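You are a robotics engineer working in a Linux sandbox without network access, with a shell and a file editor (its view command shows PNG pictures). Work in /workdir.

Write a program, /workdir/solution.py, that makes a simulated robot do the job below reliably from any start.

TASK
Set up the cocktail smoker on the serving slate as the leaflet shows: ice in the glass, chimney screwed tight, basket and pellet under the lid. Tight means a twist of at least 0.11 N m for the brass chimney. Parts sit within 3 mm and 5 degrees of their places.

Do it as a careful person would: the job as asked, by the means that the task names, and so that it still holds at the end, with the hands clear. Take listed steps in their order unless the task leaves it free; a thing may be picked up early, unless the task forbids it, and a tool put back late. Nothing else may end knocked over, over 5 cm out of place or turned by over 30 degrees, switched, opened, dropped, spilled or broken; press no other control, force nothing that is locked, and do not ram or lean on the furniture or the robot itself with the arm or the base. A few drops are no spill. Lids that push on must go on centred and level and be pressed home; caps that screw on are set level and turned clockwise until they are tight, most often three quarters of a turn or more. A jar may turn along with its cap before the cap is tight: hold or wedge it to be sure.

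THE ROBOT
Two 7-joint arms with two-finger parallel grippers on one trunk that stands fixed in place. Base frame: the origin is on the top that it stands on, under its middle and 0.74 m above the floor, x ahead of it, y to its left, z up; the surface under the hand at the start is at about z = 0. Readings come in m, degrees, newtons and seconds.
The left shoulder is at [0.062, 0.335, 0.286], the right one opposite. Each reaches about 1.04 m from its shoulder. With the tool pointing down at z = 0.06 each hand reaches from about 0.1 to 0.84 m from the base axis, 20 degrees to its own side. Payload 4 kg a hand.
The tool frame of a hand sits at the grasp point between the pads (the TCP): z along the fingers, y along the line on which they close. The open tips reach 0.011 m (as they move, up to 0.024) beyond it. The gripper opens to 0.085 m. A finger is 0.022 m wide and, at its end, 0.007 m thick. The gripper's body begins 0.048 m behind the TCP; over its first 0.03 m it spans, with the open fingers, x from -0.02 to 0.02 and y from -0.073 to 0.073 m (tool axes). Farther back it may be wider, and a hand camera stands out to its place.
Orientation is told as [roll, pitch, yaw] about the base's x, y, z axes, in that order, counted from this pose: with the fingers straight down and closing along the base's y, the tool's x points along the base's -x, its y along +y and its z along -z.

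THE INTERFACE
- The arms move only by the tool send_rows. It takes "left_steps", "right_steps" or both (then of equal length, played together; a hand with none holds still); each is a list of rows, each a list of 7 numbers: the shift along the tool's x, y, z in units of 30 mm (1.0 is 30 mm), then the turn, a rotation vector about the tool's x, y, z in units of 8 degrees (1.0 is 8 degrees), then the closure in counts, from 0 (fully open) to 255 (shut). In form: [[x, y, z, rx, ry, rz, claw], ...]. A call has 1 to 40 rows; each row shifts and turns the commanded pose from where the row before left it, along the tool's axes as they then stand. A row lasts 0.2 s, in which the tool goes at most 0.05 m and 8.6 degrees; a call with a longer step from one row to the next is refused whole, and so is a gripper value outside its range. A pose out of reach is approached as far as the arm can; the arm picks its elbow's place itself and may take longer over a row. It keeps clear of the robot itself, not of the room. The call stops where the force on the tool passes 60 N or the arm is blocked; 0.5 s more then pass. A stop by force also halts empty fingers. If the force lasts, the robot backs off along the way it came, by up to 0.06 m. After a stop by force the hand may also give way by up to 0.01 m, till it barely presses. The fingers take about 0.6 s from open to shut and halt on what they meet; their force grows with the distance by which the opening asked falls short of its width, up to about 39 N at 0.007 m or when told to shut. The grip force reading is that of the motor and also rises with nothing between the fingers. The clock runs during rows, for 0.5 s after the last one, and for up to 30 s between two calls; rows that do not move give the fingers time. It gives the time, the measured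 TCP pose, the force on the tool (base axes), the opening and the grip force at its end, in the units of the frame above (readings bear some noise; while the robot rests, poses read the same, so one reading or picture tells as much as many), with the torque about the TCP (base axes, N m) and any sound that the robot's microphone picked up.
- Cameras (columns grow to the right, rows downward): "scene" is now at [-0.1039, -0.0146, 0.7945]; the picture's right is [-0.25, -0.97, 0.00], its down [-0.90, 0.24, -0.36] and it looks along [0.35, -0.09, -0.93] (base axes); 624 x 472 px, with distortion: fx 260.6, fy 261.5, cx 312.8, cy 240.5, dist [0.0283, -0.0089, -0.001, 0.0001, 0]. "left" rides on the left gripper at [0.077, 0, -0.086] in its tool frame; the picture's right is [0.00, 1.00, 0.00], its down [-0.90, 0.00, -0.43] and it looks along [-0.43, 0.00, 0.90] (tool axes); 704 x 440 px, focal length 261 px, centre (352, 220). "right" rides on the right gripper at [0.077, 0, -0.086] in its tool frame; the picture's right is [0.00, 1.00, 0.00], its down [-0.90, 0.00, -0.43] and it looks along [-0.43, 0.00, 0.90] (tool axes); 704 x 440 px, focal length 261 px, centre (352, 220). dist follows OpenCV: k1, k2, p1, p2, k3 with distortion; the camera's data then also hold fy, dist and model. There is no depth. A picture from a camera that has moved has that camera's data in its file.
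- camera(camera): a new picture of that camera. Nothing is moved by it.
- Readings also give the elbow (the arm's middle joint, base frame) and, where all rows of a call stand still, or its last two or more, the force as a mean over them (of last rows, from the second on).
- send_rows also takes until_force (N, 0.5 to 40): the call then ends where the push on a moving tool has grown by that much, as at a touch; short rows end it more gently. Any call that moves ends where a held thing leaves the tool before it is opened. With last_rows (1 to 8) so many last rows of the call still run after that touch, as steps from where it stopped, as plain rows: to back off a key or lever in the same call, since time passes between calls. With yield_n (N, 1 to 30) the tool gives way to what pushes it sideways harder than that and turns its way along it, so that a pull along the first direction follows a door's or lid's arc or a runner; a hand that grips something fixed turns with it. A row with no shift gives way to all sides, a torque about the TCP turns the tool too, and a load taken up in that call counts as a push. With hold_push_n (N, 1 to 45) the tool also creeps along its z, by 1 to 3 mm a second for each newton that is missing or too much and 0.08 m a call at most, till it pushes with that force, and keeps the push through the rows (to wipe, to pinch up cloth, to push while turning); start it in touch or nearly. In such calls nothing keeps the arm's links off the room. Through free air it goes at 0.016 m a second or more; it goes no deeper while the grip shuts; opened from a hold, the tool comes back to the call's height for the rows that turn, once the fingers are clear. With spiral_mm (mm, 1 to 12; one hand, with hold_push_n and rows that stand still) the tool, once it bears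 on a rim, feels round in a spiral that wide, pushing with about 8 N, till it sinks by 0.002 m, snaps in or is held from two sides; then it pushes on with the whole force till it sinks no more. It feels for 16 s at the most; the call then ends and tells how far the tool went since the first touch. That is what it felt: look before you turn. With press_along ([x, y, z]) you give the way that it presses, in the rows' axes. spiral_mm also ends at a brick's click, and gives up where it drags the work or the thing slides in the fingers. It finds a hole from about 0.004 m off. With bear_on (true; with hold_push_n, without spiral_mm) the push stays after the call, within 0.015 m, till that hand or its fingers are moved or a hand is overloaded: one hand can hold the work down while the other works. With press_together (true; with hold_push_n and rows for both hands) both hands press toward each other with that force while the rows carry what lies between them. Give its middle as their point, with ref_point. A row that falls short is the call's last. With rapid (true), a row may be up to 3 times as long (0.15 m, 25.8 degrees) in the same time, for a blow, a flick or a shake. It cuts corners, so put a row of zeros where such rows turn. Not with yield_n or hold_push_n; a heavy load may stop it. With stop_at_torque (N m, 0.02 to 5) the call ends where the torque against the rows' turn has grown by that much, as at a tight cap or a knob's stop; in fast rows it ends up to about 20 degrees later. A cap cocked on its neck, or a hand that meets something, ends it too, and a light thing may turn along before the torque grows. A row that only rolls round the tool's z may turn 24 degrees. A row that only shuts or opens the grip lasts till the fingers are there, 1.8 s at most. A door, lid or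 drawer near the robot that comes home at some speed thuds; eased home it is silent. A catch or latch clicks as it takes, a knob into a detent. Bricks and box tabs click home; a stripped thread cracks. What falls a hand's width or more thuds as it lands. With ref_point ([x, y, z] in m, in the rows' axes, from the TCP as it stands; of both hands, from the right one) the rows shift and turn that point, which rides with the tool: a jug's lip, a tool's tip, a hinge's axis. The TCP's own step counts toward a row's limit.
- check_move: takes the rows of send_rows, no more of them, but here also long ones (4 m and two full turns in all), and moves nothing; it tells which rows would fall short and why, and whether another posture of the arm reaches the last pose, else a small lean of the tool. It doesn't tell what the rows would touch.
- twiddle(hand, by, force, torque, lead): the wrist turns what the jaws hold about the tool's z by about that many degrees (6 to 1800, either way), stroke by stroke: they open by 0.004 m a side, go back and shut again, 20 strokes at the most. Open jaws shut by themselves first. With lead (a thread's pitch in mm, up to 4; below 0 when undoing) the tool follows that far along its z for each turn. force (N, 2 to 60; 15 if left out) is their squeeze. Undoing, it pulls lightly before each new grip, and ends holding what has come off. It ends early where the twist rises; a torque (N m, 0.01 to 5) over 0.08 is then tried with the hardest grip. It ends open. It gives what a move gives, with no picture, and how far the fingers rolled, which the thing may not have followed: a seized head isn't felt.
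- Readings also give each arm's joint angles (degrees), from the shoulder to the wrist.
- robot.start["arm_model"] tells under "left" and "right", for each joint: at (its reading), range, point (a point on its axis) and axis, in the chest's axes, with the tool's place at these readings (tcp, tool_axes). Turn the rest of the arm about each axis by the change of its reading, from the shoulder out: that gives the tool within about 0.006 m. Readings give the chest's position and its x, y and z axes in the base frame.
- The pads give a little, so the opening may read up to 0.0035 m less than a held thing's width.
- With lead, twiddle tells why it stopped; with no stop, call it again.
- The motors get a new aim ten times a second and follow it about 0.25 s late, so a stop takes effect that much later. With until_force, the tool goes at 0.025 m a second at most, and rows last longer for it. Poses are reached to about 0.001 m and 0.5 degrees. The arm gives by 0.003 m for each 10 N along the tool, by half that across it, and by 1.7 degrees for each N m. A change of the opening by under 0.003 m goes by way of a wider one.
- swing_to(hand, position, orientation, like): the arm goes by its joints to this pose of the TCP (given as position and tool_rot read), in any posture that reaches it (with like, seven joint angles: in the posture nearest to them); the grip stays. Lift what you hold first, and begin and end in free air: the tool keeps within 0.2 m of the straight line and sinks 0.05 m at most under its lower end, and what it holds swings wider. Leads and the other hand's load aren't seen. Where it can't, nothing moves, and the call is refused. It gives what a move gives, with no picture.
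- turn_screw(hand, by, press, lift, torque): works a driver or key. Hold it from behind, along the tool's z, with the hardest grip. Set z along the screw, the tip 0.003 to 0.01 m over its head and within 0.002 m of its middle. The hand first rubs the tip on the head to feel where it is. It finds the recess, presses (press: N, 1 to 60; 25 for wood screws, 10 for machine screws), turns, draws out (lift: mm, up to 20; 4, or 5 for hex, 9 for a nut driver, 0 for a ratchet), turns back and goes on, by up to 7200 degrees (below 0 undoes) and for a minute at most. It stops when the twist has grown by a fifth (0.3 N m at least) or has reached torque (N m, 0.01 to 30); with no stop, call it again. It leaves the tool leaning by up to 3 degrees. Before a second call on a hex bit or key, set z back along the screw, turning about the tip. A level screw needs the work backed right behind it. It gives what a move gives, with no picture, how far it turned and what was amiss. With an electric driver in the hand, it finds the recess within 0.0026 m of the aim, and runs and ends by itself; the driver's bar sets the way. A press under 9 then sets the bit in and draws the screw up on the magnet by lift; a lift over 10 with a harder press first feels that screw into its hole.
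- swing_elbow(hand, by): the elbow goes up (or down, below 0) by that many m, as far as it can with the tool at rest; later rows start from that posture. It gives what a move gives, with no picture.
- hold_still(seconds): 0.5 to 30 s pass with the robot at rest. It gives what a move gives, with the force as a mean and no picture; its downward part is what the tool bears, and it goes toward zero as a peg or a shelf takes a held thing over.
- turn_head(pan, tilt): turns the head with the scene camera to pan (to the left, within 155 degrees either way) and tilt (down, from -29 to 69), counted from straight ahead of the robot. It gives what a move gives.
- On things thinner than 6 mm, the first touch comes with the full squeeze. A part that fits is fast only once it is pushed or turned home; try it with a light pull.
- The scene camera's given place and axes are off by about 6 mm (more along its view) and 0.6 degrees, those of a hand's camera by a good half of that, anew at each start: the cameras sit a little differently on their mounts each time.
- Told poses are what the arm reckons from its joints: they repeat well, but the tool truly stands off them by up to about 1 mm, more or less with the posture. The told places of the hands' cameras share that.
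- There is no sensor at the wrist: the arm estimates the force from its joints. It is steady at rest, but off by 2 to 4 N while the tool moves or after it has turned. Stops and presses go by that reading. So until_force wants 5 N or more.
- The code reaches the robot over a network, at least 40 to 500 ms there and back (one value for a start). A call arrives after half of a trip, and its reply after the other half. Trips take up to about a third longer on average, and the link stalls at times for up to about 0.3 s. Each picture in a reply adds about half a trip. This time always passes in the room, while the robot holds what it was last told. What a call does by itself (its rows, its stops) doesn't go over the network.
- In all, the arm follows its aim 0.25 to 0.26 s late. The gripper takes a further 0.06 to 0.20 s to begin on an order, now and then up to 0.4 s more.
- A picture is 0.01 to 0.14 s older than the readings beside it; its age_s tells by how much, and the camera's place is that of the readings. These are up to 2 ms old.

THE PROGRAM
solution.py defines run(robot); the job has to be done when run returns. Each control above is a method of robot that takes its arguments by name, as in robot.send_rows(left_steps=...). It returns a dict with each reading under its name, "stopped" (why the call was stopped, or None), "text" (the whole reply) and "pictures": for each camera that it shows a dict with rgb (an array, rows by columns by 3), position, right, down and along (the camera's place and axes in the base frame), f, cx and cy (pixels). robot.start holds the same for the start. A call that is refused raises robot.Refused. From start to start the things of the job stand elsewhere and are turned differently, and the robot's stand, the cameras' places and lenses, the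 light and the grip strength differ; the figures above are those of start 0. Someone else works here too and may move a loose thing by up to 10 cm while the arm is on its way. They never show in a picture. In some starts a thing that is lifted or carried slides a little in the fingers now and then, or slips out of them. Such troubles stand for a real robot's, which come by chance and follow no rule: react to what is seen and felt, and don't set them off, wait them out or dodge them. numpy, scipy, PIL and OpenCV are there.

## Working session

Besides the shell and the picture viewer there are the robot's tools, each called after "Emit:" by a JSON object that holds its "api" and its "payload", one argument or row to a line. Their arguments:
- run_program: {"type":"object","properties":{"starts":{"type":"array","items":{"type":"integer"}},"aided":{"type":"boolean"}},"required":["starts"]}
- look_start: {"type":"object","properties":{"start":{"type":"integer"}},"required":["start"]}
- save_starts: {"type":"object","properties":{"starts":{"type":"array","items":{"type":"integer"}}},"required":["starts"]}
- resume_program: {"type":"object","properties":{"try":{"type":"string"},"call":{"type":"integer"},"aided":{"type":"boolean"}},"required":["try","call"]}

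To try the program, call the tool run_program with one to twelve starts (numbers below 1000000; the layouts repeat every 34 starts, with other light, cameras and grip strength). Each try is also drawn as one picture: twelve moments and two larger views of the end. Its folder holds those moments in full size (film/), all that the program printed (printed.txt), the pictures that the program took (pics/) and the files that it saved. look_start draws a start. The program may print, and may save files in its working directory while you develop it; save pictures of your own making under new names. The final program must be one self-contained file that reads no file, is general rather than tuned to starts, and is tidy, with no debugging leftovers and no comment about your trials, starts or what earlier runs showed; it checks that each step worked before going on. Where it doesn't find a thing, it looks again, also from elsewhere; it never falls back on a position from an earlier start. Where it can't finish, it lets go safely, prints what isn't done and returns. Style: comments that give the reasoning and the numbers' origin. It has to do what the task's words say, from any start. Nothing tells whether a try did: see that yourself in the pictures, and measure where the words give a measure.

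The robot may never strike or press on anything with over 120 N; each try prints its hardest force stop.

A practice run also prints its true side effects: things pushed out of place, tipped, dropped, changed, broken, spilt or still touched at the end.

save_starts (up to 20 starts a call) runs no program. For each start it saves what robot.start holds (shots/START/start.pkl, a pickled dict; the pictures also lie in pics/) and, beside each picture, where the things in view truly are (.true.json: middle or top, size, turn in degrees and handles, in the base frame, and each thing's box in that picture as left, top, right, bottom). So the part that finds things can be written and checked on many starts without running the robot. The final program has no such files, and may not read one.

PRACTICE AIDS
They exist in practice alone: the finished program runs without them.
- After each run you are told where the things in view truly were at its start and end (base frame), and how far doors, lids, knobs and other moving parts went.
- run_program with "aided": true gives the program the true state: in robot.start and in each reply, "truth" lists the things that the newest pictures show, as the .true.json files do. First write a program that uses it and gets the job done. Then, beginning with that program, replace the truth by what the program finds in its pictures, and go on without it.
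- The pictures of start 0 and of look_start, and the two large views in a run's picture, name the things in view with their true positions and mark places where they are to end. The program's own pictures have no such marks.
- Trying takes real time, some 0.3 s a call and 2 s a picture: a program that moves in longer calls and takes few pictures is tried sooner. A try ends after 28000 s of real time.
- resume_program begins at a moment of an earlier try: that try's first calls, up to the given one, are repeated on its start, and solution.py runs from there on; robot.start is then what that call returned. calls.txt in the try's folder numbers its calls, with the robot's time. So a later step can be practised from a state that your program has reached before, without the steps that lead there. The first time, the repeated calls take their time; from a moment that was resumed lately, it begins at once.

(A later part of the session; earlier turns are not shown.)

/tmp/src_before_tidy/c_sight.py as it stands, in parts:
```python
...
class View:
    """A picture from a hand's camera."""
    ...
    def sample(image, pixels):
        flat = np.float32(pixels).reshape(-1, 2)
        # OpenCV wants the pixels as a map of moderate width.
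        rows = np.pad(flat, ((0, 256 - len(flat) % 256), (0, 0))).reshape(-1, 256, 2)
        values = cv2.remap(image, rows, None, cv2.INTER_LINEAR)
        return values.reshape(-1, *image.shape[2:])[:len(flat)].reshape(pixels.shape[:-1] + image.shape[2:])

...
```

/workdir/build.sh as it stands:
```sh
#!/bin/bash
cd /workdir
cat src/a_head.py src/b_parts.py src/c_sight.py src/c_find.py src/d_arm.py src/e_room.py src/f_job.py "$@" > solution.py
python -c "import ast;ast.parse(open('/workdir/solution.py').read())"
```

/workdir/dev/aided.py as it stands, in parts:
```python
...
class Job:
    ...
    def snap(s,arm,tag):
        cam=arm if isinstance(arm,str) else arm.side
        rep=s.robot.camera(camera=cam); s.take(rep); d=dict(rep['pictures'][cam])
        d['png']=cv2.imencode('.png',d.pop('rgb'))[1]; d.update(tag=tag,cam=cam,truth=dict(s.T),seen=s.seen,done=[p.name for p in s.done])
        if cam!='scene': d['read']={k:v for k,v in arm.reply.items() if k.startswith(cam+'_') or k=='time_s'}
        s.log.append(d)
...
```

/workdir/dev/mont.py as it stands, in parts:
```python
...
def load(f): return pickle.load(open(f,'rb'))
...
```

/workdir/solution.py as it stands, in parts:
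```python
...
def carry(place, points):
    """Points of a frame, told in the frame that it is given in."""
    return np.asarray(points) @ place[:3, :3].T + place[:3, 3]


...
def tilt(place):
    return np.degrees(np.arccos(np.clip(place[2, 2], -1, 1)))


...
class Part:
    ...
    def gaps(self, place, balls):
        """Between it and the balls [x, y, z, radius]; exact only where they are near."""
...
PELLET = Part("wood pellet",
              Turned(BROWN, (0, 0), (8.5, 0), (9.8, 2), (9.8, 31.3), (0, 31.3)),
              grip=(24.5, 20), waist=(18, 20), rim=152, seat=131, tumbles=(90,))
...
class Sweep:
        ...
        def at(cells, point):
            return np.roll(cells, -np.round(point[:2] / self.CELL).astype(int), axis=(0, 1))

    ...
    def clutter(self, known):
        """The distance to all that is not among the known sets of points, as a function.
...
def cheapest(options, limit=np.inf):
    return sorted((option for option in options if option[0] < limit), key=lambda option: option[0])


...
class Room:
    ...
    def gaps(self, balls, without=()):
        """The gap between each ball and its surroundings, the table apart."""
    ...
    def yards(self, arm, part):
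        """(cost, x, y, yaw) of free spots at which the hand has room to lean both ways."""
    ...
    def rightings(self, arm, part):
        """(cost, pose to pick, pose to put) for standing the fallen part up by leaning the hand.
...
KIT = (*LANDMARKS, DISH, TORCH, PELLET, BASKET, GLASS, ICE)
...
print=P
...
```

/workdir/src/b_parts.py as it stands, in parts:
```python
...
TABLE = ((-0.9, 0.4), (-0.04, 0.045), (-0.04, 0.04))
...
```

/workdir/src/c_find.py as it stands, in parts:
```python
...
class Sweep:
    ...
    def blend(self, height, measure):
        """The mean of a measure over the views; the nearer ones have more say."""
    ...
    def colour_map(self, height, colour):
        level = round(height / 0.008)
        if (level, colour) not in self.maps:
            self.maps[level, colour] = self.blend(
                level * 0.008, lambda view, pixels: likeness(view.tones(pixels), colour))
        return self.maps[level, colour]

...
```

Emit:
{"api": "run_program", "payload": {
  "starts": [3445,3426,3410,3431,30029,3421],
  "aided": true
}}

```text
start 3445: the program ran to its end; ended at 1228 s after 612 calls; force stops 0; side effects: none; picture: runs/054_start3445/film.png
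truly, at the start (base frame, m): serving slate middle [0.302, -0.121, 0.009], turned -86.0 degrees; rocks glass middle [0.135, 0.18, 0.042], turned 66.0 degrees; ice block middle [0.426, -0.144, 0.018], turned -174.0 degrees; rim seal middle [0.208, 0.067, 0.006], turned -5.0 degrees; smoke top middle [0.425, 0.091, 0.018], turned -90.0 degrees; mesh basket middle [0.107, -0.189, 0.012], turned -84.0 degrees; wood pellet middle [0.199, -0.009, 0.016], turned -52.0 degrees; snuffer lid middle [0.413, -0.036, 0.035], turned 22.0 degrees; bar torch middle [0.192, -0.247, 0.054], turned -160.0 degrees; brass chimney middle [0.127, -0.112, 0.014], turned 30.0 degrees; smoker leaflet middle [0.579, -0.075, 0.133], turned -90.0 degrees; ice dish middle [0.33, 0.105, 0.005], turned -90.0 degrees; button plate middle [0.425, 0.28, 0.014], turned -90.0 degrees; plate rest middle [0.425, 0.28, 0.006], turned -90.0 degrees; thumb nut middle [0.34, 0.215, 0.01], turned -90.0 degrees; thumb nut middle [0.285, 0.215, 0.01], turned -90.0 degrees
truly, at the end (base frame, m): serving slate middle [0.302, -0.121, 0.009], turned -86.0 degrees; rocks glass middle [0.301, -0.094, 0.05], turned 59.0 degrees; smoke top middle [0.3, -0.094, 0.106], turned 159.0 degrees; snuffer lid middle [0.301, -0.093, 0.159], turned 49.0 degrees; bar torch middle [0.315, -0.179, 0.062], turned 4.0 degrees; valve holder middle [0.32, 0.645, 0.009], turned -90.0 degrees
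The smoker is set up; its chimney took a twist of 0.24 N m.
cpu 72 pics 109

start 3426: the program ran to its end; ended at 1200 s after 674 calls; force stops 0; side effects: none; picture: runs/054_start3426/film.png
truly, at the start (base frame, m): serving slate middle [0.281, -0.05, 0.009], turned -95.0 degrees; rocks glass middle [0.14, 0.107, 0.042], turned -91.0 degrees; ice block middle [0.244, 0.148, 0.018], turned 57.0 degrees; rim seal middle [0.248, -0.372, 0.006], turned 110.0 degrees; smoke top middle [0.425, 0.045, 0.018], turned -90.0 degrees; mesh basket middle [0.142, -0.046, 0.012], turned 63.0 degrees; wood pellet middle [0.139, 0.021, 0.016], turned -55.0 degrees; snuffer lid middle [0.398, -0.16, 0.035], turned -117.0 degrees; bar torch middle [0.278, -0.27, 0.054], turned 0.0 degrees; brass chimney middle [0.103, -0.183, 0.014], turned -115.0 degrees; smoker leaflet middle [0.581, -0.103, 0.133], turned -90.0 degrees; button plate middle [0.425, 0.28, 0.014], turned -90.0 degrees; plate rest middle [0.425, 0.28, 0.006], turned -90.0 degrees; thumb nut middle [0.34, 0.215, 0.01], turned -90.0 degrees; ice dish middle [0.33, 0.105, 0.005], turned -90.0 degrees; soda gun leaflet middle [0.579, 0.43, 0.133], turned -90.0 degrees
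truly, at the end (base frame, m): serving slate middle [0.281, -0.051, 0.009], turned -95.0 degrees; rocks glass middle [0.285, -0.023, 0.05], turned -114.0 degrees; smoke top middle [0.284, -0.024, 0.106], turned -44.0 degrees; mesh basket middle [0.285, -0.024, 0.14], turned 72.0 degrees; wood pellet middle [0.284, -0.024, 0.147], turned -73.0 degrees; snuffer lid middle [0.283, -0.022, 0.159], turned -127.0 degrees; bar torch middle [0.285, -0.109, 0.062], turned -4.0 degrees; brass chimney middle [0.284, -0.024, 0.128], turned 120.0 degrees; valve holder middle [0.32, 0.645, 0.009], turned -90.0 degrees
The smoker is set up; its chimney took a twist of 0.28 N m.
cpu 75 pics 113

start 3410: the program ran to its end; ended at 2743 s after 1330 calls; force stops 0; side effects: none; picture: runs/054_start3410/film.png
truly, at the start (base frame, m): serving slate middle [0.233, -0.252, 0.009], turned -89.0 degrees; rocks glass middle [0.155, 0.039, 0.042], turned 111.0 degrees; ice block middle [0.27, -0.054, 0.022], turned -88.0 degrees; rim seal middle [0.105, -0.12, 0.006], turned 94.0 degrees; smoke top middle [0.372, -0.081, 0.018], turned -88.0 degrees; mesh basket middle [0.366, -0.309, 0.012], turned 24.0 degrees; wood pellet middle [0.046, -0.253, 0.016], turned 69.0 degrees; snuffer lid middle [0.363, -0.186, 0.035], turned 11.0 degrees; bar torch middle [0.194, -0.436, 0.054], turned 24.0 degrees; brass chimney middle [0.108, -0.241, 0.014], turned 48.0 degrees; smoker leaflet middle [0.531, -0.226, 0.133], turned -90.0 degrees; button plate middle [0.375, 0.13, 0.014], turned -90.0 degrees; soda gun leaflet middle [0.529, 0.28, 0.133], turned -90.0 degrees; plate rest middle [0.375, 0.13, 0.006], turned -90.0 degrees; thumb nut middle [0.29, 0.065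, 0.01], turned -90.0 degrees; ice dish middle [0.27, -0.054, 0.005], turned -100.0 degrees
truly, at the end (base frame, m): serving slate middle [0.233, -0.252, 0.009], turned -89.0 degrees; rocks glass middle [0.234, -0.225, 0.05], turned 71.0 degrees; smoke top middle [0.233, -0.225, 0.106], turned -146.0 degrees; snuffer lid middle [0.234, -0.225, 0.159], turned 26.0 degrees; bar torch middle [0.244, -0.31, 0.062], turned 1.0 degrees
wood pellet: neither hand can get at the wood pellet; looking again
wood pellet: neither hand can get at the wood pellet; looking again
wood pellet: neither hand can get at the wood pellet; looking again
wood pellet: neither hand can get at the wood pellet; looking again
wood pellet: neither hand can get at the wood pellet; looking again
The smoker is set up; its chimney took a twist of 0.27 N m.
cpu 198 pics 252

start 3431: the program ran to its end; ended at 1276 s after 669 calls; force stops 0; side effects: none; picture: runs/054_start3431/film.png
truly, at the start (base frame, m): serving slate middle [0.362, -0.131, 0.009], turned 86.0 degrees; rocks glass middle [0.206, 0.178, 0.042], turned 162.0 degrees; ice block middle [0.231, 0.023, 0.018], turned 155.0 degrees; rim seal middle [0.102, -0.073, 0.006], turned 134.0 degrees; smoke top middle [0.425, 0.045, 0.018], turned -90.0 degrees; mesh basket middle [0.234, -0.333, 0.012], turned -79.0 degrees; wood pellet middle [0.191, -0.216, 0.016], turned -168.0 degrees; snuffer lid middle [0.335, -0.315, 0.035], turned 34.0 degrees; bar torch middle [0.082, -0.185, 0.054], turned 48.0 degrees; brass chimney middle [0.249, -0.08, 0.014], turned 151.0 degrees; smoker leaflet middle [0.579, -0.075, 0.133], turned -90.0 degrees; ice dish middle [0.33, 0.105, 0.005], turned -90.0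 degrees; button plate middle [0.425, 0.28, 0.014], turned -90.0 degrees; plate rest middle [0.425, 0.28, 0.006], turned -90.0 degrees; thumb nut middle [0.34, 0.215, 0.01], turned -90.0 degrees; thumb nut middle [0.285, 0.215, 0.01], turned -90.0 degrees
truly, at the end (base frame, m): serving slate middle [0.362, -0.131, 0.009], turned 86.0 degrees; rocks glass middle [0.361, -0.16, 0.05], turned 123.0 degrees; smoke top middle [0.361, -0.159, 0.106], turned -30.0 degrees; snuffer lid middle [0.36, -0.159, 0.159], turned 31.0 degrees; bar torch middle [0.357, -0.073, 0.062], turned 177.0 degrees; valve holder middle [0.32, 0.645, 0.009], turned -90.0 degrees
rim seal: the rim seal is not where it was; looking again
The smoker is set up; its chimney took a twist of 0.25 N m.
cpu 85 pics 124

start 30029: the program ran to its end; ended at 1233 s after 723 calls; force stops 0; side effects: none; picture: runs/054_start30029/film.png
truly, at the start (base frame, m): serving slate middle [0.271, -0.063, 0.009], turned -86.0 degrees; rocks glass middle [0.202, 0.106, 0.042], turned -81.0 degrees; ice block middle [0.17, 0.011, 0.018], turned -7.0 degrees; rim seal middle [0.12, -0.173, 0.006], turned -174.0 degrees; smoke top middle [0.425, 0.045, 0.018], turned -90.0 degrees; mesh basket middle [0.313, -0.339, 0.012], turned 91.0 degrees; wood pellet middle [0.016, -0.151, 0.016], turned 43.0 degrees; snuffer lid middle [0.413, -0.292, 0.035], turned -60.0 degrees; bar torch middle [0.296, -0.212, 0.054], turned 70.0 degrees; brass chimney middle [0.171, 0.201, 0.014], turned -70.0 degrees; smoker leaflet middle [0.58, -0.063, 0.133], turned -90.0 degrees; ice dish middle [0.33, 0.105, 0.005], turned -90.0 degrees; thumb nut middle [0.34, 0.215, 0.01], turned -90.0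 degrees; button plate middle [0.425, 0.28, 0.014], turned -90.0 degrees; thumb nut middle [0.285, 0.215, 0.01], turned -90.0 degrees; plate rest middle [0.425, 0.28, 0.006], turned -90.0 degrees
truly, at the end (base frame, m): serving slate middle [0.271, -0.063, 0.009], turned -86.0 degrees; rocks glass middle [0.27, -0.034, 0.05], turned -104.0 degrees; smoke top middle [0.27, -0.035, 0.106], turned 140.0 degrees; snuffer lid middle [0.269, -0.034, 0.159], turned -5.0 degrees; bar torch middle [0.283, -0.119, 0.062], turned 5.0 degrees; valve holder middle [0.32, 0.645, 0.009], turned -90.0 degrees
smoke top: stopped in row 10 (left hand): the held thing left the tool
The smoker is set up; its chimney took a twist of 0.19 N m.
cpu 90 pics 126

start 3421: the program ran to its end; ended at 1619 s after 872 calls; force stops 0; side effects: none; picture: runs/054_start3421/film.png
truly, at the start (base frame, m): serving slate middle [0.315, -0.112, 0.009], turned -89.0 degrees; rocks glass middle [0.135, 0.04, 0.042], turned 110.0 degrees; ice block middle [0.462, 0.025, 0.018], turned 175.0 degrees; rim seal middle [0.136, -0.107, 0.006], turned 27.0 degrees; smoke top middle [0.447, -0.063, 0.018], turned -88.0 degrees; mesh basket middle [0.359, -0.417, 0.012], turned 108.0 degrees; wood pellet middle [0.342, -0.311, 0.016], turned 101.0 degrees; snuffer lid middle [0.16, -0.284, 0.035], turned -34.0 degrees; bar torch middle [0.452, -0.337, 0.054], turned -66.0 degrees; brass chimney middle [0.426, -0.232, 0.014], turned -57.0 degrees; smoker leaflet middle [0.629, -0.125, 0.133], turned -90.0 degrees; ice dish middle [0.38, 0.055, 0.005], turned -90.0 degrees; thumb nut middle [0.39, 0.165, 0.01], turned -90.0 degrees; button plate middle [0.475, 0.23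, 0.014], turned -90.0 degrees; plate rest middle [0.475, 0.23, 0.006], turned -90.0 degrees; thumb nut middle [0.335, 0.165, 0.01], turned -90.0 degrees
truly, at the end (base frame, m): serving slate middle [0.315, -0.112, 0.009], turned -89.0 degrees; rocks glass middle [0.314, -0.082, 0.05], turned 105.0 degrees; smoke top middle [0.315, -0.084, 0.106], turned -157.0 degrees; snuffer lid middle [0.316, -0.084, 0.159], turned -131.0 degrees; bar torch middle [0.324, -0.17, 0.062], turned 1.0 degrees
rim seal: the rim seal does not go in; looking again
snuffer lid: stopped in row 10 (left hand): the held thing left the to
bar torch: stopped in row 8 (left hand): the held thing left the tool;
bar torch: stopped in row 1 (right hand): the held thing left the tool
The smoker is set up; its chimney took a twist of 0.18 N m.
cpu 136 pics 169
```

```bash
cd /workdir; awk '/DONE brass/{f=1} f' runs/054_start3410/out.txt | cut -c1-170 | head -90
```

```text
DONE brass chimney off [-0.0 0.1 -4.1] true rel[0.0 0.0] z0.0 axis [0.4 -0.6] [0.5 -1.0] t 990.9 #469
  seen mesh basket l v81 1 q0.55 [366.1 -308.4 0.0] tilt 0.2 err[0.1 0.6 0.0] ttilt 0
   #482 check_move ['(row 1: joint 4 at its end (1 is at the shoul']++++++
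   #489 send_rows ['left hand out of reach, approached as far as the arm can: row 3 (row 3: joint 4 at its end (1 is at ']
  plan left [116.   5.] [106.   5.] cost 0.3
  take mesh basket v83 q0.55 moved [0.1 -0.1 0.6] err[0.2 0.5 0.6] ttilt 0
  SLID v86 q0.27 [-0.0 -0.0 -0.0] [ 0.1 -0.1  0.2] err[0.8 0.8 1.0] ttilt 1
  put_in brass chimney v86 q0.46 moved [-0.1 0.1 -0.5] err[0.8 0.9 -0.2] ttilt 0
  down [0.6 0.2 0.7] F [0.1 0.1 0.8] true rel[1.0 1.0] z0.0
  seen mesh basket l v87 1 q0.57 [234.5 -223.6 128.8] tilt 0.5 err[0.5 0.4 0.8] ttilt 0
  plan left [86.  0.] [106.   0.] cost 1.3
  take mesh basket v89 q0.54 moved [-0.1 0.0 0.1] err[0.4 0.5 0.8] ttilt 0
  SLID v91 q0.36 [-0.0 0.0 -2.4] [ 0.1 -0.  -0.7] err[0.5 0.0 1.1] ttilt 1
  put_in brass chimney v92 q0.45 moved [-0.4 -0.0 -0.0] err[0.7 1.0 0.1] ttilt 0
  down [-0.4 0.1 1.5] F [ 1.1 -0.1  1.4] true rel[0.0 1.0] z0.0
  seen mesh basket l v93 1 q0.55 [233.3 -223.2 128.6] tilt 0.7 err[0.3 0.8 0.6] ttilt 0
DONE mesh basket off [-0.3 0.4 0.6] true rel[0.0 1.0] z0.0 axis [-0.2 0.2] [0.5 0.0] t 1153.4 #556
  seen wood pellet l v95 1 q0.67 [47.1 -252.1 0.1] tilt 0.1 err[1.1 0.9 0.1] ttilt 0
   #569 check_move ['(row 3: joint 6 at its end (1 is at the shoul']++++++
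   #576 send_rows ['left hand out of reach, approached as far as the arm can: row 13 (row 13: joint 6 at its end (1 is a']
  plan left [-43. -25.] [181. -25.] cost 2.4
  take wood pellet v97 q0.70 moved [0.1 -0.1 -0.2] err[1.2 0.8 -0.1] ttilt 0
   #589 send_rows ['stopped in row 11 (left hand): the held thing left the tool; the commanded pose is now the measured ']
wood pellet: stopped in row 11 (left hand): the held thing left the tool; the commanded pose is now the measured one; looking again
  chart wood pellet q0.55 [44.4 -207.4 9.8] tilt 90 miderr[-0.3 -1.1 -0.2] ttilt 90
  seen wood pellet r v108 1 q0.71 [44.9 -206.6 9.8] tilt 89.9 miderr[0.2 -0.3 -0.1] ttilt 90
  seen wood pellet r v108 26 q0.72 [44.8 -206.4 10.5] tilt 90.1 miderr[0.1 -0.1 0.4] ttilt 90
wood pellet: neither hand can get at the wood pellet; looking again
  chart wood pellet q0.53 [44.7 -207.0 9.9] tilt 90 miderr[0.1 -0.6 -0.1] ttilt 90
  seen wood pellet l v119 1 q0.62 [45.8 -206.2 9.9] tilt 90.0 miderr[1.1 0.2 -0.1] ttilt 90
  seen wood pellet l v119 26 q0.63 [45.9 -206.1 10.2] tilt 90.2 miderr[1.2 0.2 0.1] ttilt 90
wood pellet: neither hand can get at the wood pellet; looking again
  chart wood pellet q0.56 [43.9 -207.5 9.8] tilt 90 miderr[-0.4 -0.9 -0.2] ttilt 90
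  seen wood pellet r v130 1 q0.74 [44.9 -206.9 9.8] tilt 89.9 miderr[0.3 -0.5 -0.1] ttilt 90
  seen wood pellet r v130 26 q0.73 [44.8 -206.7 10.2] tilt 90.3 miderr[0.2 -0.4 0.1] ttilt 90
wood pellet: neither hand can get at the wood pellet; looking again
  chart wood pellet q0.55 [44.0 -207.3 9.8] tilt 90 miderr[-0.3 -0.7 -0.2] ttilt 90
  seen wood pellet l v141 1 q0.62 [45.8 -206.0 9.8] tilt 90.0 miderr[1.1 0.2 -0.2] ttilt 90
  seen wood pellet l v141 26 q0.64 [45.7 -206.1 9.5] tilt 89.9 miderr[1.0 0.2 -0.4] ttilt 90
wood pellet: neither hand can get at the wood pellet; looking again
  chart wood pellet q0.53 [24.8 -181.5 9.8] tilt 90 miderr[-1.0 -0.1 -0.2] ttilt 90
  seen wood pellet r v152 1 q0.68 [24.8 -181.5 9.8] tilt 90.0 miderr[-0.5 0.2 -0.2] ttilt 90
  seen wood pellet r v152 26 q0.69 [24.8 -181.4 10.0] tilt 90.1 miderr[-0.5 0.3 0.0] ttilt 90
wood pellet: neither hand can get at the wood pellet; looking again
  chart wood pellet q0.55 [24.8 -181.7 9.8] tilt 90 miderr[-0.9 -0.3 -0.2] ttilt 90
  seen wood pellet l v163 1 q0.57 [26.2 -181.0 9.8] tilt 90.0 miderr[0.8 0.6 -0.2] ttilt 90
  seen wood pellet l v163 26 q0.61 [46.0 -206.3 9.9] tilt 90.2 miderr[1.3 0.0 -0.2] ttilt 90
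wood pellet: neither hand can get at the wood pellet; looking again
  chart wood pellet q0.56 [24.6 -181.8 9.8] tilt 90 miderr[-1.0 -0.3 -0.2] ttilt 90
  seen wood pellet r v174 1 q0.70 [24.8 -181.4 9.9] tilt 90.0 miderr[-0.4 0.3 -0.1] ttilt 90
  seen wood pellet r v174 26 q0.75 [44.7 -206.7 10.3] tilt 90.0 miderr[0.2 -0.4 0.2] ttilt 90
wood pellet: neither hand can get at the wood pellet; looking again
  chart wood pellet q0.56 [44.3 -207.1 9.9] tilt 90 miderr[-0.2 -0.7 -0.1] ttilt 90
  seen wood pellet l v185 1 q0.57 [45.8 -206.0 9.8] tilt 90.1 miderr[1.1 0.2 -0.2] ttilt 90
  seen wood pellet l v185 26 q0.60 [45.7 -206.1 9.6] tilt 90.1 miderr[1.0 0.2 -0.5] ttilt 90
wood pellet: neither hand can get at the wood pellet; looking again
  chart wood pellet q0.57 [44.1 -207.4 9.8] tilt 90 miderr[-0.3 -0.9 -0.2] ttilt 90
  seen wood pellet r v196 1 q0.68 [45.0 -206.8 9.9] tilt 89.9 miderr[0.3 -0.6 -0.1] ttilt 90
  seen wood pellet r v196 26 q0.71 [44.8 -206.3 10.8] tilt 91.3 miderr[0.0 -0.1 0.5] ttilt 90
  plan left [-51.   0.] [30.  0.] cost 0.5
  take wood pellet v198 q0.61 moved [1.3 -0.1 -0.1] miderr[1.3 -0.1 0.4] ttilt 90
  seen wood pellet l v200 1 q0.60 [50.4 -185.1 10.4] tilt 89.3 miderr[0.8 1.1 0.6] ttilt 90
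  seen wood pellet l v200 26 q0.62 [50.2 -185.2 9.7] tilt 89.9 miderr[0.7 1.1 -0.2] ttilt 90
   #963 check_move ['(row 3: joint 6 at its end (1 is at the shoul']++++++
   #970 send_rows ['left hand out of reach, approached as far as the arm can: row 12 (row 12: joint 6 at its end (1 is a']
   #972 check_move ["(row 7: the arm would meet the robot's body; "]++++++++++
  plan left [210.  -5.] [30. -5.] cost 0.6
  take wood pellet v202 q0.60 moved [-0.1 -0.1 -0.2] miderr[0.6 1.0 -0.4] ttilt 90
  seen wood pellet l v204 1 q0.57 [20.6 -202.2 9.2] tilt 90.0 miderr[0.2 0.6 -0.8] ttilt 90
  seen wood pellet l v204 26 q0.64 [48.7 -186.1 9.3] tilt 90.2 miderr[1.1 1.1 -0.8] ttilt 90
   #1010 check_move ['(row 3: joint 6 at its end (1 is at the shoul']++++++
   #1017 send_rows ['left hand out of reach, approached as far as the arm can: row 12 (row 12: joint 6 at its end (1 is a']
   #1019 check_move ["(row 7: the arm would meet the robot's body; "]+++++++++
  plan left [30.  0.] [30.  0.] cost 0.8
  take wood pellet v206 q0.61 moved [0.3 0.2 0.5] miderr[1.4 1.3 -0.2] ttilt 90
  seen wood pellet l v208 1 q0.62 [50.7 -185.9 9.5] tilt 89.8 miderr[1.1 0.3 -0.4] ttilt 90
  seen wood pellet l v208 26 q0.62 [50.7 -185.9 9.5] tilt 90.0 miderr[1.1 0.3 -0.5] ttilt 90
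   #1056 check_move ['(row 2: joint 6 at its end (1 is at the shoul']++++++
   #1063 send_rows ['left hand out of reach, approached as far as the arm can: row 11 (row 11: joint 6 at its end (1 is a']
   #1065 check_move ["(row 7: the arm would meet the robot's body; "]++++++++++
  plan left [210.  -5.] [30. -5.] cost 0.6
  take wood pellet v210 q0.62 moved [-0.1 -0.0 0.0] miderr[1.0 0.3 -0.5] ttilt 90
  seen wood pellet l v212 1 q0.54 [22.2 -202.4 9.7] tilt 90.1 miderr[0.7 0.5 -0.3] ttilt 90
  seen wood pellet l v212 26 q0.56 [22.4 -202.3 10.8] tilt 89.9 miderr[0.8 0.7 0.8] ttilt 90
   #1103 check_move ['(row 9: the arm would meet the other arm; sho']+++++++
  plan left [211. -25.] [210.  65.] cost 1.6
  take wood pellet v214 q0.56 moved [-0.0 0.0 -0.1] miderr[0.8 0.6 0.7] ttilt 90
  seen wood pellet l v216 1 q0.70 [196.4 -50.4 0.7] tilt 0.0 miderr[0.4 0.5 0.3] ttilt 180
  seen wood pellet l v216 26 q0.77 [196.3 -50.3 -0.1] tilt 0.0 miderr[0.3 0.7 -0.4] ttilt 180
  plan left [113.   0.] [106.   0.] cost 0.0
```

```bash
cd /workdir; awk '/DONE ice/{f=1} /DONE smoke/{f=0} f' runs/054_start3421/out.txt | cut -c1-190 | head -50
```

```text
DONE ice block off [-0.5 0.0 0.0] true rel[0.0 0.0] z0.0 axis [-0.1 1.2] [0.5 1.0] t 326.3 #157
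  seen rim seal r v33 1 q0.75 [136.0 -107.9 0.1] tilt 0.3 err[0.0 -0.9 0.1] ttilt 0
  plan left [105.   0.] [121.   0.] cost 0.0
  take rim seal v35 q0.69 moved [-1.6 0.5 0.4] err[-1.6 -0.3 0.5] ttilt 0
  SLID v37 q0.58 [-0.0 0.0 4.4] [-0.1 -0.   0.1] err[-0.6 -1.3 1.1] ttilt 1
  put_in rocks glass v38 q0.56 moved [-1.3 0.0 0.6] err[-1.2 -0.4 2.0] ttilt 0
  down [0.0 -0.4 6.0] F [ 0.1 -1.1  0.8] true rel[0.0 0.0] z5.0
  down [-1.5 -0.4 6.7] F [ 3.  -2.7  4.9] true rel[0.0 0.0] z6.0
  put_in rocks glass v39 q0.42 moved [-0.2 -0.1 -1.3] err[-0.4 0.6 0.7] ttilt 0
  down [-0.3 0.3 7.8] F [ 0.4  0.9 -0.2] true rel[0.0 2.0] z7.0
  down [1.2 -6.5 6.2] F [0.4 1.  4.2] true rel[0.0 -1.0] z6.0
  SLID v40 q0.22 [0.0 0.0 -4.3] [ 0.3  0.3 -0.9] err[-0.8 -2.6 -4.7] ttilt 3
  put_in rocks glass v40 q0.46 moved [-0.5 -0.4 -0.9] err[-1.0 0.1 -0.2] ttilt 0
  down [-0.5 -0.6 1.8] F [-0.7  1.2  1.2] true rel[-1.0 3.0] z7.0
  seen rim seal l v41 1 q0.35 [311.8 -83.0 87.8] tilt 0.5 err[-1.2 -1.0 3.8] ttilt 10
  seen rim seal l v41 20 q0.73 [311.3 -81.6 91.5] tilt 10.2 err[-1.7 0.4 7.5] ttilt 10
  plan left [139.   0.] [121.   0.] cost 0.6
  take rim seal v43 q0.74 moved [-0.1 -0.2 0.1] err[-1.8 0.3 7.6] ttilt 10
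  SLID v45 q0.43 [0.0 0.1 2.3] [ 0.1 -0.6 -4.4] err[-1.1 -0.8 5.6] ttilt 8
  put_in rocks glass v46 q0.48 moved [-0.7 0.3 -1.0] err[-1.8 -0.2 -1.2] ttilt 0
  down [0.3 -0.7 6.1] F [-0.1 -0.8 -1.5] true rel[0.0 1.0] z-1.0
  down [-0.5 -0.2 5.9] F [ 1.  -2.6  5.8] true rel[-1.0 1.0] z-1.0
  put_in rocks glass v47 q0.53 moved [0.1 0.2 0.1] err[-1.7 0.1 -1.1] ttilt 0
  down [0.8 -0.4 5.7] F [ 1.2 -1.   1.7] true rel[0.0 1.0] z-1.0
  down [-0.7 1.5 6.0] F [ 0.7 -1.2  7.1] true rel[-1.0 1.0] z0.0
  put_in rocks glass v48 q0.56 moved [0.0 0.2 0.1] err[-1.6 -0.7 -0.9] ttilt 0
  down [0.1 -0.6 6.7] F [ 0.3  0.9 -1.2] true rel[0.0 0.0] z0.0
  down [0.9 0.1 5.1] F [-3.5  1.8  6.9] true rel[1.0 0.0] z-1.0
rim seal: the rim seal does not go in; looking again
  chart rim seal q0.18 [473.4 377.7 11.0] tilt 180 err[159.4 460.7 -74.0] ttilt 0
  seen rim seal r v58 1 q0.81 [313.8 -83.6 85.6] tilt 0.5 err[-0.2 -0.6 0.6] ttilt 0
DONE rim seal off [0.0 0.2 0.6] true rel[0.0 0.0] z0.0 axis [-1.1 1.1] [-0.5 1.0] t 628.8 #290
  seen smoke top r v60 1 q0.63 [447.1 -63.6 -0.1] tilt 0.2 err[0.1 -0.6 -0.1] ttilt 0
  plan right [240.   0.] [226.   0.] cost 0.0
  take smoke top v62 q0.61 moved [-0.2 -0.0 0.5] err[-0.1 -0.6 0.4] ttilt 0
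  put_in rim seal v65 q0.78 moved [-0.0 -0.1 0.0] err[-0.3 -0.7 0.6] ttilt 0
  down [0.2 -0.5 0.5] F [-0.9  1.9 -1.4] true rel[0.0 0.0] z0.0
  seen smoke top r v66 1 q0.68 [314.0 -84.1 88.4] tilt 0.4 err[-0.0 -1.1 0.4] ttilt 0
```

```bash
cd /workdir; export OMP_NUM_THREADS=1; ./build.sh; cp solution.py /tmp/sol.py; cat > /tmp/corner.py <<'E'
import sys,pickle; sys.path.insert(0,'/tmp')
from sol import *
S=pickle.load(open('/workdir/runs/054_start3410/snap.pkl','rb')); N={p.name:p for p in KIT}
class A(Arm):
    def __init__(s,side):
        s.side=side; s.sense=1.0 if side=='right' else -1.0; s.shoulder=np.array([0.06,-0.33*s.sense,0.286])
def room_of(d):
    r=Room(); r.at={N[k]:x for k,x in d['at'].items()}; field=d['field']
    def distance(points):
        cells=(points-[-.1,-.6,0])/.004; w=np.clip(cells,0,np.array(field.shape)-1)
        return .004*(ndimage.map_coordinates(field,w.T,order=1)+np.linalg.norm(cells-w,axis=1))
    r.clutter=distance; return r
if __name__=='__main__':
  for n,d in S.items():
    if d['part']!='wood pellet' or tilt(d['at']['wood pellet'])<30: continue
    r=room_of(d); m=carry(r.at[PELLET],PELLET.middle)
    out=[]
    for a in (A('right'),A('left')):
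        o=cheapest(r.rightings(a,PELLET)); y=cheapest(r.yards(a,PELLET))
        out.append('%s n%d best %.1f yard %s'%(a.side,len(o),o[0][0] if o else -1,np.round(y[0],2) if y else None))
    near=[(p.name,round(1000*p.gaps(pl,np.array([[*m,0]]))[0])) for p,pl in r.at.items() if p is not PELLET and p.gaps(pl,np.array([[*m,0]]))[0]<.06]
    print(n,m.round(3),'clutter %.3f'%r.clutter(m[None])[0],near,out)
E
python /tmp/corner.py
```

```text
619 [ 0.035 -0.195  0.01 ] clutter 0.017 [] ['right n24 best 23.8 yard [  5.36   0.36  -0.42 270.  ]', 'left n136 best 20.2 yard [ 4.21e+00  1.20e-01 -1.20e-01  2.10e+02]']
656 [ 0.035 -0.195  0.01 ] clutter 0.017 [] ['right n24 best 25.1 yard [  5.36   0.36  -0.42 270.  ]', 'left n136 best 23.0 yard [ 4.2e+00  1.2e-01 -1.2e-01  2.1e+02]']
695 [ 0.035 -0.195  0.01 ] clutter 0.023 [] ['right n24 best 28.3 yard [  5.36   0.36  -0.42 270.  ]', 'left n136 best 20.7 yard [ 4.21e+00  1.20e-01 -1.20e-01  2.10e+02]']
733 [ 0.035 -0.195  0.01 ] clutter 0.019 [] ['right n24 best 28.5 yard [  5.36   0.36  -0.42 270.  ]', 'left n136 best 25.9 yard [ 4.21e+00  1.20e-01 -1.20e-01  2.10e+02]']
771 [ 0.034 -0.194  0.01 ] clutter 0.019 [] ['right n8 best 30.6 yard [  5.37   0.36  -0.42 270.  ]', 'left n116 best 27.6 yard [ 4.21e+00  1.20e-01 -1.20e-01  2.10e+02]']
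806 [ 0.034 -0.194  0.01 ] clutter 0.019 [] ['right n8 best 30.1 yard [  5.37   0.36  -0.42 270.  ]', 'left n116 best 25.1 yard [ 4.21e+00  1.20e-01 -1.20e-01  2.10e+02]']
845 [ 0.034 -0.194  0.01 ] clutter 0.020 [] ['right n8 best 30.5 yard [  5.37   0.36  -0.42 270.  ]', 'left n120 best 26.9 yard [ 4.21e+00  1.20e-01 -1.20e-01  2.10e+02]']
882 [ 0.035 -0.195  0.01 ] clutter 0.020 [] ['right n24 best 26.5 yard [  5.36   0.36  -0.42 270.  ]', 'left n136 best 22.5 yard [ 4.21e+00  1.20e-01 -1.20e-01  2.10e+02]']
920 [ 0.035 -0.195  0.01 ] clutter 0.184 [] ['right n24 best 26.7 yard [  5.36   0.36  -0.42 270.  ]', 'left n136 best 11.0 yard [ 3.46  0.03 -0.19 30.  ]']
951 [ 0.036 -0.193  0.011] clutter 0.186 [] ['right n8 best 9.3 yard [  5.36   0.36  -0.42 270.  ]', 'left n124 best 5.2 yard [ 3.46  0.04 -0.19 30.  ]']
998 [ 0.035 -0.194  0.009] clutter 0.185 [] ['right n24 best 7.4 yard [  5.36   0.36  -0.42 270.  ]', 'left n136 best 5.0 yard [ 3.46  0.04 -0.19 30.  ]']
1044 [ 0.038 -0.193  0.01 ] clutter 0.187 [] ['right n8 best 9.3 yard [  5.36   0.36  -0.42 270.  ]', 'left n124 best 5.3 yard [ 3.47  0.04 -0.19 30.  ]']
1091 [ 0.035 -0.195  0.01 ] clutter 0.184 [] ['right n24 best 7.4 yard [  5.36   0.36  -0.42 270.  ]', 'left n136 best 5.0 yard [ 3.46  0.04 -0.19 30.  ]']
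```

```bash
cd /workdir; cat src/c_find.py
```

```text
def likeness(tones, colour):
    """1 within the colour's ranges, fading beyond them by about the pictures' grain."""
    low, high = np.float32(colour).T
    beyond = np.maximum(np.maximum(low - tones, tones - high), 0) / np.float32([0.1, 0.025, 0.025])
    return np.exp(-np.sum(beyond ** 2, axis=-1))


def match(views, things, part):
    """The share of the part's edges that the views bear out, times that of its skin."""
    edges_found, skin_found = [np.zeros(5)], [np.zeros(1)]
    for view in views:
        edges = view.edges_of(part, things)
        if len(edges):
            edges_found.append(nearest_edges(view.trace(part, edges, things[part])[0], 0.8)[1])
        for solid in part.solids:
            skin = carry(things[part], solid.skin)
            tones = view.tones(view.project(skin[view.shows(skin, things)]))
            mirrored = 0.7 * likeness(tones, MIRRORED) * (solid.colour is STEEL)    # or a mere shadow
            skin_found.append(np.maximum(likeness(tones, solid.colour), mirrored))
    return np.concatenate(edges_found).mean() * np.sqrt(np.concatenate(skin_found).mean())


def best_fit(views, things, part, guesses, loose=leeway(3, 1, 1, 10), windows=WIDE):
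    """(match, place) of the guess that fits best. Another must do plainly better than the first."""
    fits = [fit(views, {**things, part: guess}, {part: loose}, windows) for guess in guesses]
    matches = np.array([match(views, fitted, part) for fitted in fits])
    best = np.argmax(matches) if matches.max() > 1.05 * matches[0] else 0
    return matches[best], fits[best][part]


def is_gone(view, things, part):
    """Whether the view shows nothing but bare table where the part was."""
    points = carry(things[part], part.points)
    others = {other: place for other, place in things.items() if other is not part}
    if np.linalg.norm(points[0] - view.camera[:3, 3]) > 0.5 or view.shows(points, others).mean() < 0.8:
        return False
    bare = likeness(view.tones(view.project(points)), TABLE).mean()
    return bare > 0.7 and match([view], fit([view], things, {part: leeway(1, 1, 0.1, 3)}), part) < 0.1


# ---------------------------------------------------------------------------------------------
# Finding. Thrown onto a level plane, all views agree on what lies at that plane's height.
# ---------------------------------------------------------------------------------------------

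def lies(part, fallen):
    """The ways in which the part may rest on a floor, with its middle over the origin."""
    for tipped in (0, *part.tumbles) if fallen else (0,):
        yaws = np.arange(0, 360 if tipped % 180 else part.period or 1, 5 if part is SLATE else 15)
        # A fallen torch stays on the end of its nozzle, or rolls on till that props it.
        for spin, yaw in product((-75, 75) if tipped == 90 and part is TORCH else (0,), yaws):
            axes = turn("zyz", [spin, tipped, yaw])
            yield frame([*-(axes @ part.middle)[:2], -np.min(part.points @ axes[2])], axes)


def askew(part, seat):
    """The ways in which the part may sit in its seat, or hang on the rim round it."""
    for yaw in range(0, part.period or 1, 15):
        yield seat @ standing(0, 0, 0, yaw)
        if part is ICE:    # which has 4 to 5 mm of play in the glass
            yield from (seat @ standing(*0.0045 * turn("z", way)[:, 0], yaw) for way in range(yaw, yaw + 360, 45))
    if part is not ICE:    # which is too small and slippery to hang
        for yaw, (tipped, by) in product(range(0, 360, 60), ((0, 0.004), (10, 0.004), (20, 0.008))):
            rise = min(part.rim - part.seat, part.radius * np.radians(tipped or 90))
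            yield seat @ frame(turn("z", yaw) @ [-by, 0, rise], turn("zyz", [-yaw, tipped, yaw]))


class Sweep:
    CELL = 0.002
    WAYS = np.radians(np.arange(0, 180, 22.5))

    def __init__(self, views, low, high):
        self.views, self.low, self.maps = views, np.array(low), {}
        x, y = np.meshgrid(*[np.arange(a, b, self.CELL) for a, b in zip(low, high)], indexing="ij")
        self.grid = np.stack([x, y, 0 * x], axis=-1)

    def blend(self, height, measure):
        """The mean of a measure over the views; the nearer ones have more say."""
        total, says = 0.0, 0.1
        for view in self.views:
            pixels = view.project(self.grid + UP * height)
            distance = np.linalg.norm(self.grid + UP * height - view.camera[:3, 3], axis=-1)
            say = np.float32(view.sample(view.open, pixels) * (0.4 / np.maximum(distance, 0.35)) ** 4)
            total, says = total + say * measure(view, pixels), says + say
        return total / says

    def edge_map(self, height):
        """For each of the WAYS, how plainly an edge runs that way through each cell, from 0 to 255."""
        def plainness(view, pixels):
            dx, dy = np.gradient(stress_hue(view.sample(view.rgb, pixels)), axis=(0, 1))
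            xx, xy, yy = (np.einsum("ijk,ijk->ij", a, b) for a, b in ((dx, dx), (dx, dy), (dy, dy)))
            cos, sin = np.float32([np.cos(self.WAYS), np.sin(self.WAYS)])[..., None, None]
            return ((xx * sin ** 2 - 2 * xy * sin * cos + yy * cos ** 2) / (xx + yy + 0.04 ** 2)) ** 3

        level = round(height / 0.004)
        if level not in self.maps:
            self.maps[level] = np.uint8(255 * self.blend(level * 0.004, plainness) + 0.5)
        return self.maps[level]

    def colour_map(self, height, colour):
        level = round(height / 0.008)
        if (level, colour) not in self.maps:
            self.maps[level, colour] = self.blend(
                level * 0.008, lambda view, pixels: likeness(view.tones(pixels), colour))
        return self.maps[level, colour]

    def footprint(self, points):
        hull = cv2.convexHull(np.int32(np.round((points[:, :2] - self.low) / self.CELL))[:, ::-1].copy())
        return cv2.fillConvexPoly(np.zeros(self.grid.shape[:2], np.uint8), hull, 1) > 0

    def score(self, part, lie, bare):
        """For each cell, how well the part would fit there, lying so and seen from above."""
        def at(cells, point):
            return np.roll(cells, -np.round(point[:2] / self.CELL).astype(int), axis=(0, 1))

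        eye = carry(np.linalg.inv(lie), 10 * UP)
        edges = carry_edges(lie, np.vstack([solid.edges(eye) for solid in part.solids]))
        edges = edges[~part.hides(lie, edges[:, :3], 10 * UP) & (np.abs(edges[:, 5]) < 0.7)]
        edges = edges[edges[:, 2] > np.min(carry(lie, part.points)[:, 2]) + 0.008]
        edge = np.array([at(self.edge_map(row[2])[round(bearing(row[3:]) / 22.5) % 8], row)
                         for row in thinned(edges, 50)])
        if part.clear:
            # With no colour to go by, its outline has to show on all four sides.
            edge = np.prod([side.mean(axis=0, dtype=np.float32) for side in np.array_split(edge, 4)], axis=0) ** 0.25
        else:
            edge = edge.mean(axis=0, dtype=np.float32) + 25    # the right colour alone counts a tenth
        colour = []
        for solid in part.solids:
            skin = carry(lie, solid.skin + 0.12 * (solid.skin.mean(axis=0) - solid.skin))
            cells = bare if part.clear else self.colour_map(skin[:, 2].mean(), solid.colour)
            colour += [at(cells, point) for point in thinned(skin, 25)]
        return edge * np.mean(colour, axis=0)

    def guesses(self, part, things, fallen=False):
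        """(score, place) of where the part may be among the things: best first, no two alike."""
        bare = np.minimum(1.4 * self.colour_map(0, TABLE), 1)
        floor, free = np.zeros(bare.shape), np.ones(bare.shape, bool)
        for other, place in things.items():
            covered = self.footprint(carry(place, other.points * [0.85, 0.85, 1]))
            if other in FLOORS:
                floor[covered] = FLOORS[other]
                bare[covered] = fallen or other is DISH
            elif other is not part:
                free[covered] = False
        # What is printed on the leaflets has no bare floor round it.
        free = free * np.minimum(0.4 + 1.5 * ndimage.uniform_filter(bare, int(2 * part.reach / self.CELL) + 25), 1)
        found = []
        for lie, raised_by in product(lies(part, fallen), (0, FLOORS[SLATE]) if fallen else (0,)):
            fitting = free * (np.abs(floor - raised_by) < 0.009)
            if not fitting.any():
                continue
            score = self.score(part, standing(0, 0, raised_by) @ lie, bare) * fitting
            peaks = np.argwhere((score == ndimage.maximum_filter(score, 11)) & (score > 0))
            for i, j in peaks[np.argsort(-score[tuple(peaks.T)])[:8]]:
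                found.append((score[i, j], frame(self.grid[i, j] + UP * floor[i, j]) @ lie))
        given = []
        for score, place in sorted(found, key=lambda pair: -pair[0]):
            steps = [step_between(place, other) for other in given]
            if all(np.linalg.norm(step[:3]) > 0.015 or np.linalg.norm(step[3:]) > 0.5 for step in steps):
                given.append(place)
                yield score, place

    def find(self, part, things, fallen, refuted):
        """(match, place) of the guess that the views bear out best; refuted places count less."""
        guesses, found = list(islice(self.guesses(part, things, fallen), 16 if fallen else 6)), [(0, None)]
        for score, guess in guesses:
            if score > 0.4 * guesses[0][0]:
                quality, place = best_fit(self.views, things, part, [guess], leeway(4, 0.1, 0.05, 10))
                doubts = sum(np.linalg.norm((place - other)[:3, 3]) < 0.02 for other in refuted)
                found.append((quality * 0.8 ** doubts, place))
        return max(found, key=lambda pair: pair[0])

    def clutter(self, known):
        """The distance to all that is not among the known sets of points, as a function.

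        Where no view shows bare table something stands, up to where a view sees past it."""
        table = self.colour_map(0, TABLE) > 0.4
        centre, size, angle = cv2.minAreaRect(np.float32(self.grid[ndimage.binary_opening(table, iterations=4)][:, :2]))
        taken = self.footprint(cv2.boxPoints((centre, np.subtract(size, 0.03), angle))) & ~table
        taken &= ~ndimage.binary_dilation(np.any([self.footprint(points) for points in known], axis=0), iterations=4)
        taken = ndimage.binary_opening(taken)[::2, ::2]
        pasts = []
        for view in self.views:
            pixels = np.indices(view.open.shape[::-1]).T
            pasts.append(cv2.erode(np.uint8(likeness(view.tones(pixels), TABLE) > 0.6) * view.open, np.ones((3, 3))))
        level_gaps, field = [], []    # in cells: within each layer, and to any layer up to it
        for height in np.arange(0, 0.3, 2 * self.CELL):
            level_gaps.insert(0, np.minimum(cv2.distanceTransform(np.uint8(~taken), cv2.DIST_L2, 0), 1000))
            field.append(np.min([np.hypot(gaps, below) for below, gaps in enumerate(level_gaps)], axis=0))
            points = self.grid[::2, ::2][taken] + UP * height
            if height > 0.01:
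                taken[taken] = ~np.any([view.sample(past, view.project(points))
                                        for view, past in zip(self.views, pasts)], axis=0)
        field, corner, cell = np.stack(field, axis=-1), [*self.low, 0], 2 * self.CELL

        def distance(points):
            cells = (points - corner) / cell
            within = np.clip(cells, 0, np.array(field.shape) - 1)
            return cell * (ndimage.map_coordinates(field, within.T, order=1) + np.linalg.norm(cells - within, axis=1))
        return distance
```

```bash
cd /workdir; export OMP_NUM_THREADS=1; sed -n 1,75p src/c_sight.py; ls dev | head -60
```

```text
# ---------------------------------------------------------------------------------------------
# Seeing. A part's edges are drawn into the pictures and its place is shifted until they lie on
# edges that the pictures show.
# ---------------------------------------------------------------------------------------------

CAMERA_ON_TOOL = frame([0.077, 0.0, -0.086], turn("zy", [90, -25.5]))
ALONG_NORMAL = np.arange(-10, 10.1, 0.5)    # where an edge is looked for, in pixels
# How far off an edge may be in each turn of a fit, in pixels.
WIDE, FINE = (5, 4, 4, 3, 3, 2, 1.5, 1, 1), (2.5, 2, 1.5, 1, 1, 1)


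class View:
    """A picture from a hand's camera."""

    def __init__(self, arm, picture):
        self.arm = arm
        self.told = frame(picture["position"], np.column_stack([picture[axis] for axis in ("right", "down", "along")]))
        self.tool = self.told @ np.linalg.inv(CAMERA_ON_TOOL)
        self.focus = picture["f"]
        self.centre = np.array([picture["cx"], picture["cy"]]) - 0.5
        rgb = cv2.GaussianBlur(np.float32(picture["rgb"]), (0, 0), 0.7)
        # Colours are told against the blue table, which takes out brightness and colour cast.
        lit = cv2.resize(rgb, None, fx=1 / 8, fy=1 / 8, interpolation=cv2.INTER_AREA).reshape(-1, 3)
        blueness = np.log((lit[:, 2] + 30) / (lit[:, 0] + 30))
        self.table = np.median(lit[blueness > np.percentile(blueness, 92) - 0.06], axis=0)
        self.rgb = rgb / np.maximum(self.table, 1)
        self.open = np.pad(np.ones(np.subtract(rgb.shape[:2], 4), np.uint8), 2)
        for corners in hand_blocks(arm.opening):
            self.cover(carry(self.tool, corners))

    def cover(self, points):
        """Leaves out what lies behind these points, which ride with the hand."""
        outline = cv2.convexHull(np.int32(self.project(points).round()))
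        cv2.polylines(cv2.fillConvexPoly(self.open, outline, 0), [outline], True, 0, 4)

    @property
    def camera(self):
        return self.told @ self.arm.mount

    def project(self, points):
        seen = carry(np.linalg.inv(self.camera), points)
        return self.centre + self.focus * seen[..., :2] / np.maximum(seen[..., 2:], 1e-3)

    @staticmethod
    def sample(image, pixels):
        flat = np.float32(pixels).reshape(-1, 2)
        # OpenCV wants the pixels as a map of moderate width.
        rows = np.pad(flat, ((0, 256 - len(flat) % 256), (0, 0))).reshape(-1, 256, 2)
        values = cv2.remap(image, rows, None, cv2.INTER_LINEAR)
        return values.reshape(-1, *image.shape[2:])[:len(flat)].reshape(pixels.shape[:-1] + image.shape[2:])

    def tones(self, pixels):
        """(brightness, redness, yellowness) as logarithms; the table has 0, 0, 0."""
        red, green, blue = np.moveaxis(np.log(self.sample(self.rgb, pixels) * 0.9 + 0.1), -1, 0)
        return np.stack([(red + green + blue) / 3, red - green, green - blue], axis=-1)

    def shows(self, points, things):
        shown = self.sample(self.open, self.project(points)) > 0
        for part, place in things.items():
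            shown[shown] = ~part.hides(place, points[shown], self.camera[:3, 3])
        return shown

    def edges_of(self, part, things):
        """The rows [point, tangent] of the part's edges in sight, in its own frame."""
        place = things[part]
        eye = carry(np.linalg.inv(place), self.camera[:3, 3])
        edges = np.vstack([solid.edges(eye) for solid in part.solids])
        return edges[self.shows(carry(place, edges[:, :3]), things)]

    def trace(self, part, edges, place):
        """The contrast across each edge point, and the pixels by which the point shifts for a
        step of the part (base axes) and of the camera on its mount."""
        camera = self.camera
aided.py
b_parts_old.py
chk.py
d_arm_old.py
e1.py
e2.py
e3.py
e4.py
e5.py
e6.py
e7.py
e8.py
e_room_old.py
ed.py
final_v1.py
final_v2.py
iy.py
iy2.py
layouts.png
layouts.py
lib0.py
mc.py
mc0.pkl
mc0.txt
mc1.pkl
mc1.txt
mc2.py
mem.py
mont.py
mounts.pkl
o.sh
o7.txt
par.py
pel.py
pt.pkl
reach.py
res.py
reseat.py
rss.txt
s.sh
scenes0.png
scenes1.png
scenes2.png
t1.py
t10.py
t11.py
t12.py
t13.py
t14.py
t15.py
t16.py
t17.py
t18.py
t19.py
t2.py
t20.py
t21.py
t22.py
t23.py
t24.py
```

```bash
cd /workdir; export OMP_NUM_THREADS=1; cat > /tmp/corner2.py <<'E'
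from corner import *
LOG=pickle.load(open('/workdir/runs/054_start3410/log.pkl','rb'))
def view(i,LOG=LOG):
    d=dict(LOG[i]); a=A(d['cam']); a.mount=d['mount']; a.opening=d['read'][d['cam']+'_grip_width']; d['rgb']=cv2.imdecode(d['png'],1); return View(a,d)
if __name__=='__main__':
  ims=[]
  for n,i0 in ((619,99),(920,187)):
    vs=[view(i) for i in range(i0,i0+9)]; print([LOG[i]['tag'][:6] for i in range(i0-1,i0+10)])
    sw=Sweep(vs,(-.1,-.6),(.7,.4)); t=sw.colour_map(0,TABLE); f=S[n]['field']
    rgb=np.stack([sw.blend(0,lambda v,p:v.sample(v.rgb,p)[...,c]*v.table[c]) for c in range(3)],-1)
    h=cv2.resize(np.float32((f==0).sum(2)),t.shape[::-1],interpolation=cv2.INTER_NEAREST)
    sl=np.s_[:150,100:300]
    ims.append(np.hstack([rgb[sl][...,::-1],np.dstack([t[sl]*255]*3),np.dstack([t[sl]*100,t[sl]*100,(h[sl]>0)*100+h[sl]*6])]))
    print('height near',h[50:90,180:225].max()*4)
  cv2.imwrite('/tmp/c.png',cv2.resize(np.uint8(np.clip(np.vstack(ims),0,255)),None,fx=2.2,fy=2.2))
E
cd /tmp; python corner2.py
```

```text
['take/p', 'survey', 'survey', 'survey', 'survey', 'survey', 'survey', 'survey', 'survey', 'survey', 'look_c']
height near 16.0
['look_c', 'survey', 'survey', 'survey', 'survey', 'survey', 'survey', 'survey', 'survey', 'survey', 'look_c']
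height near 0.0
```

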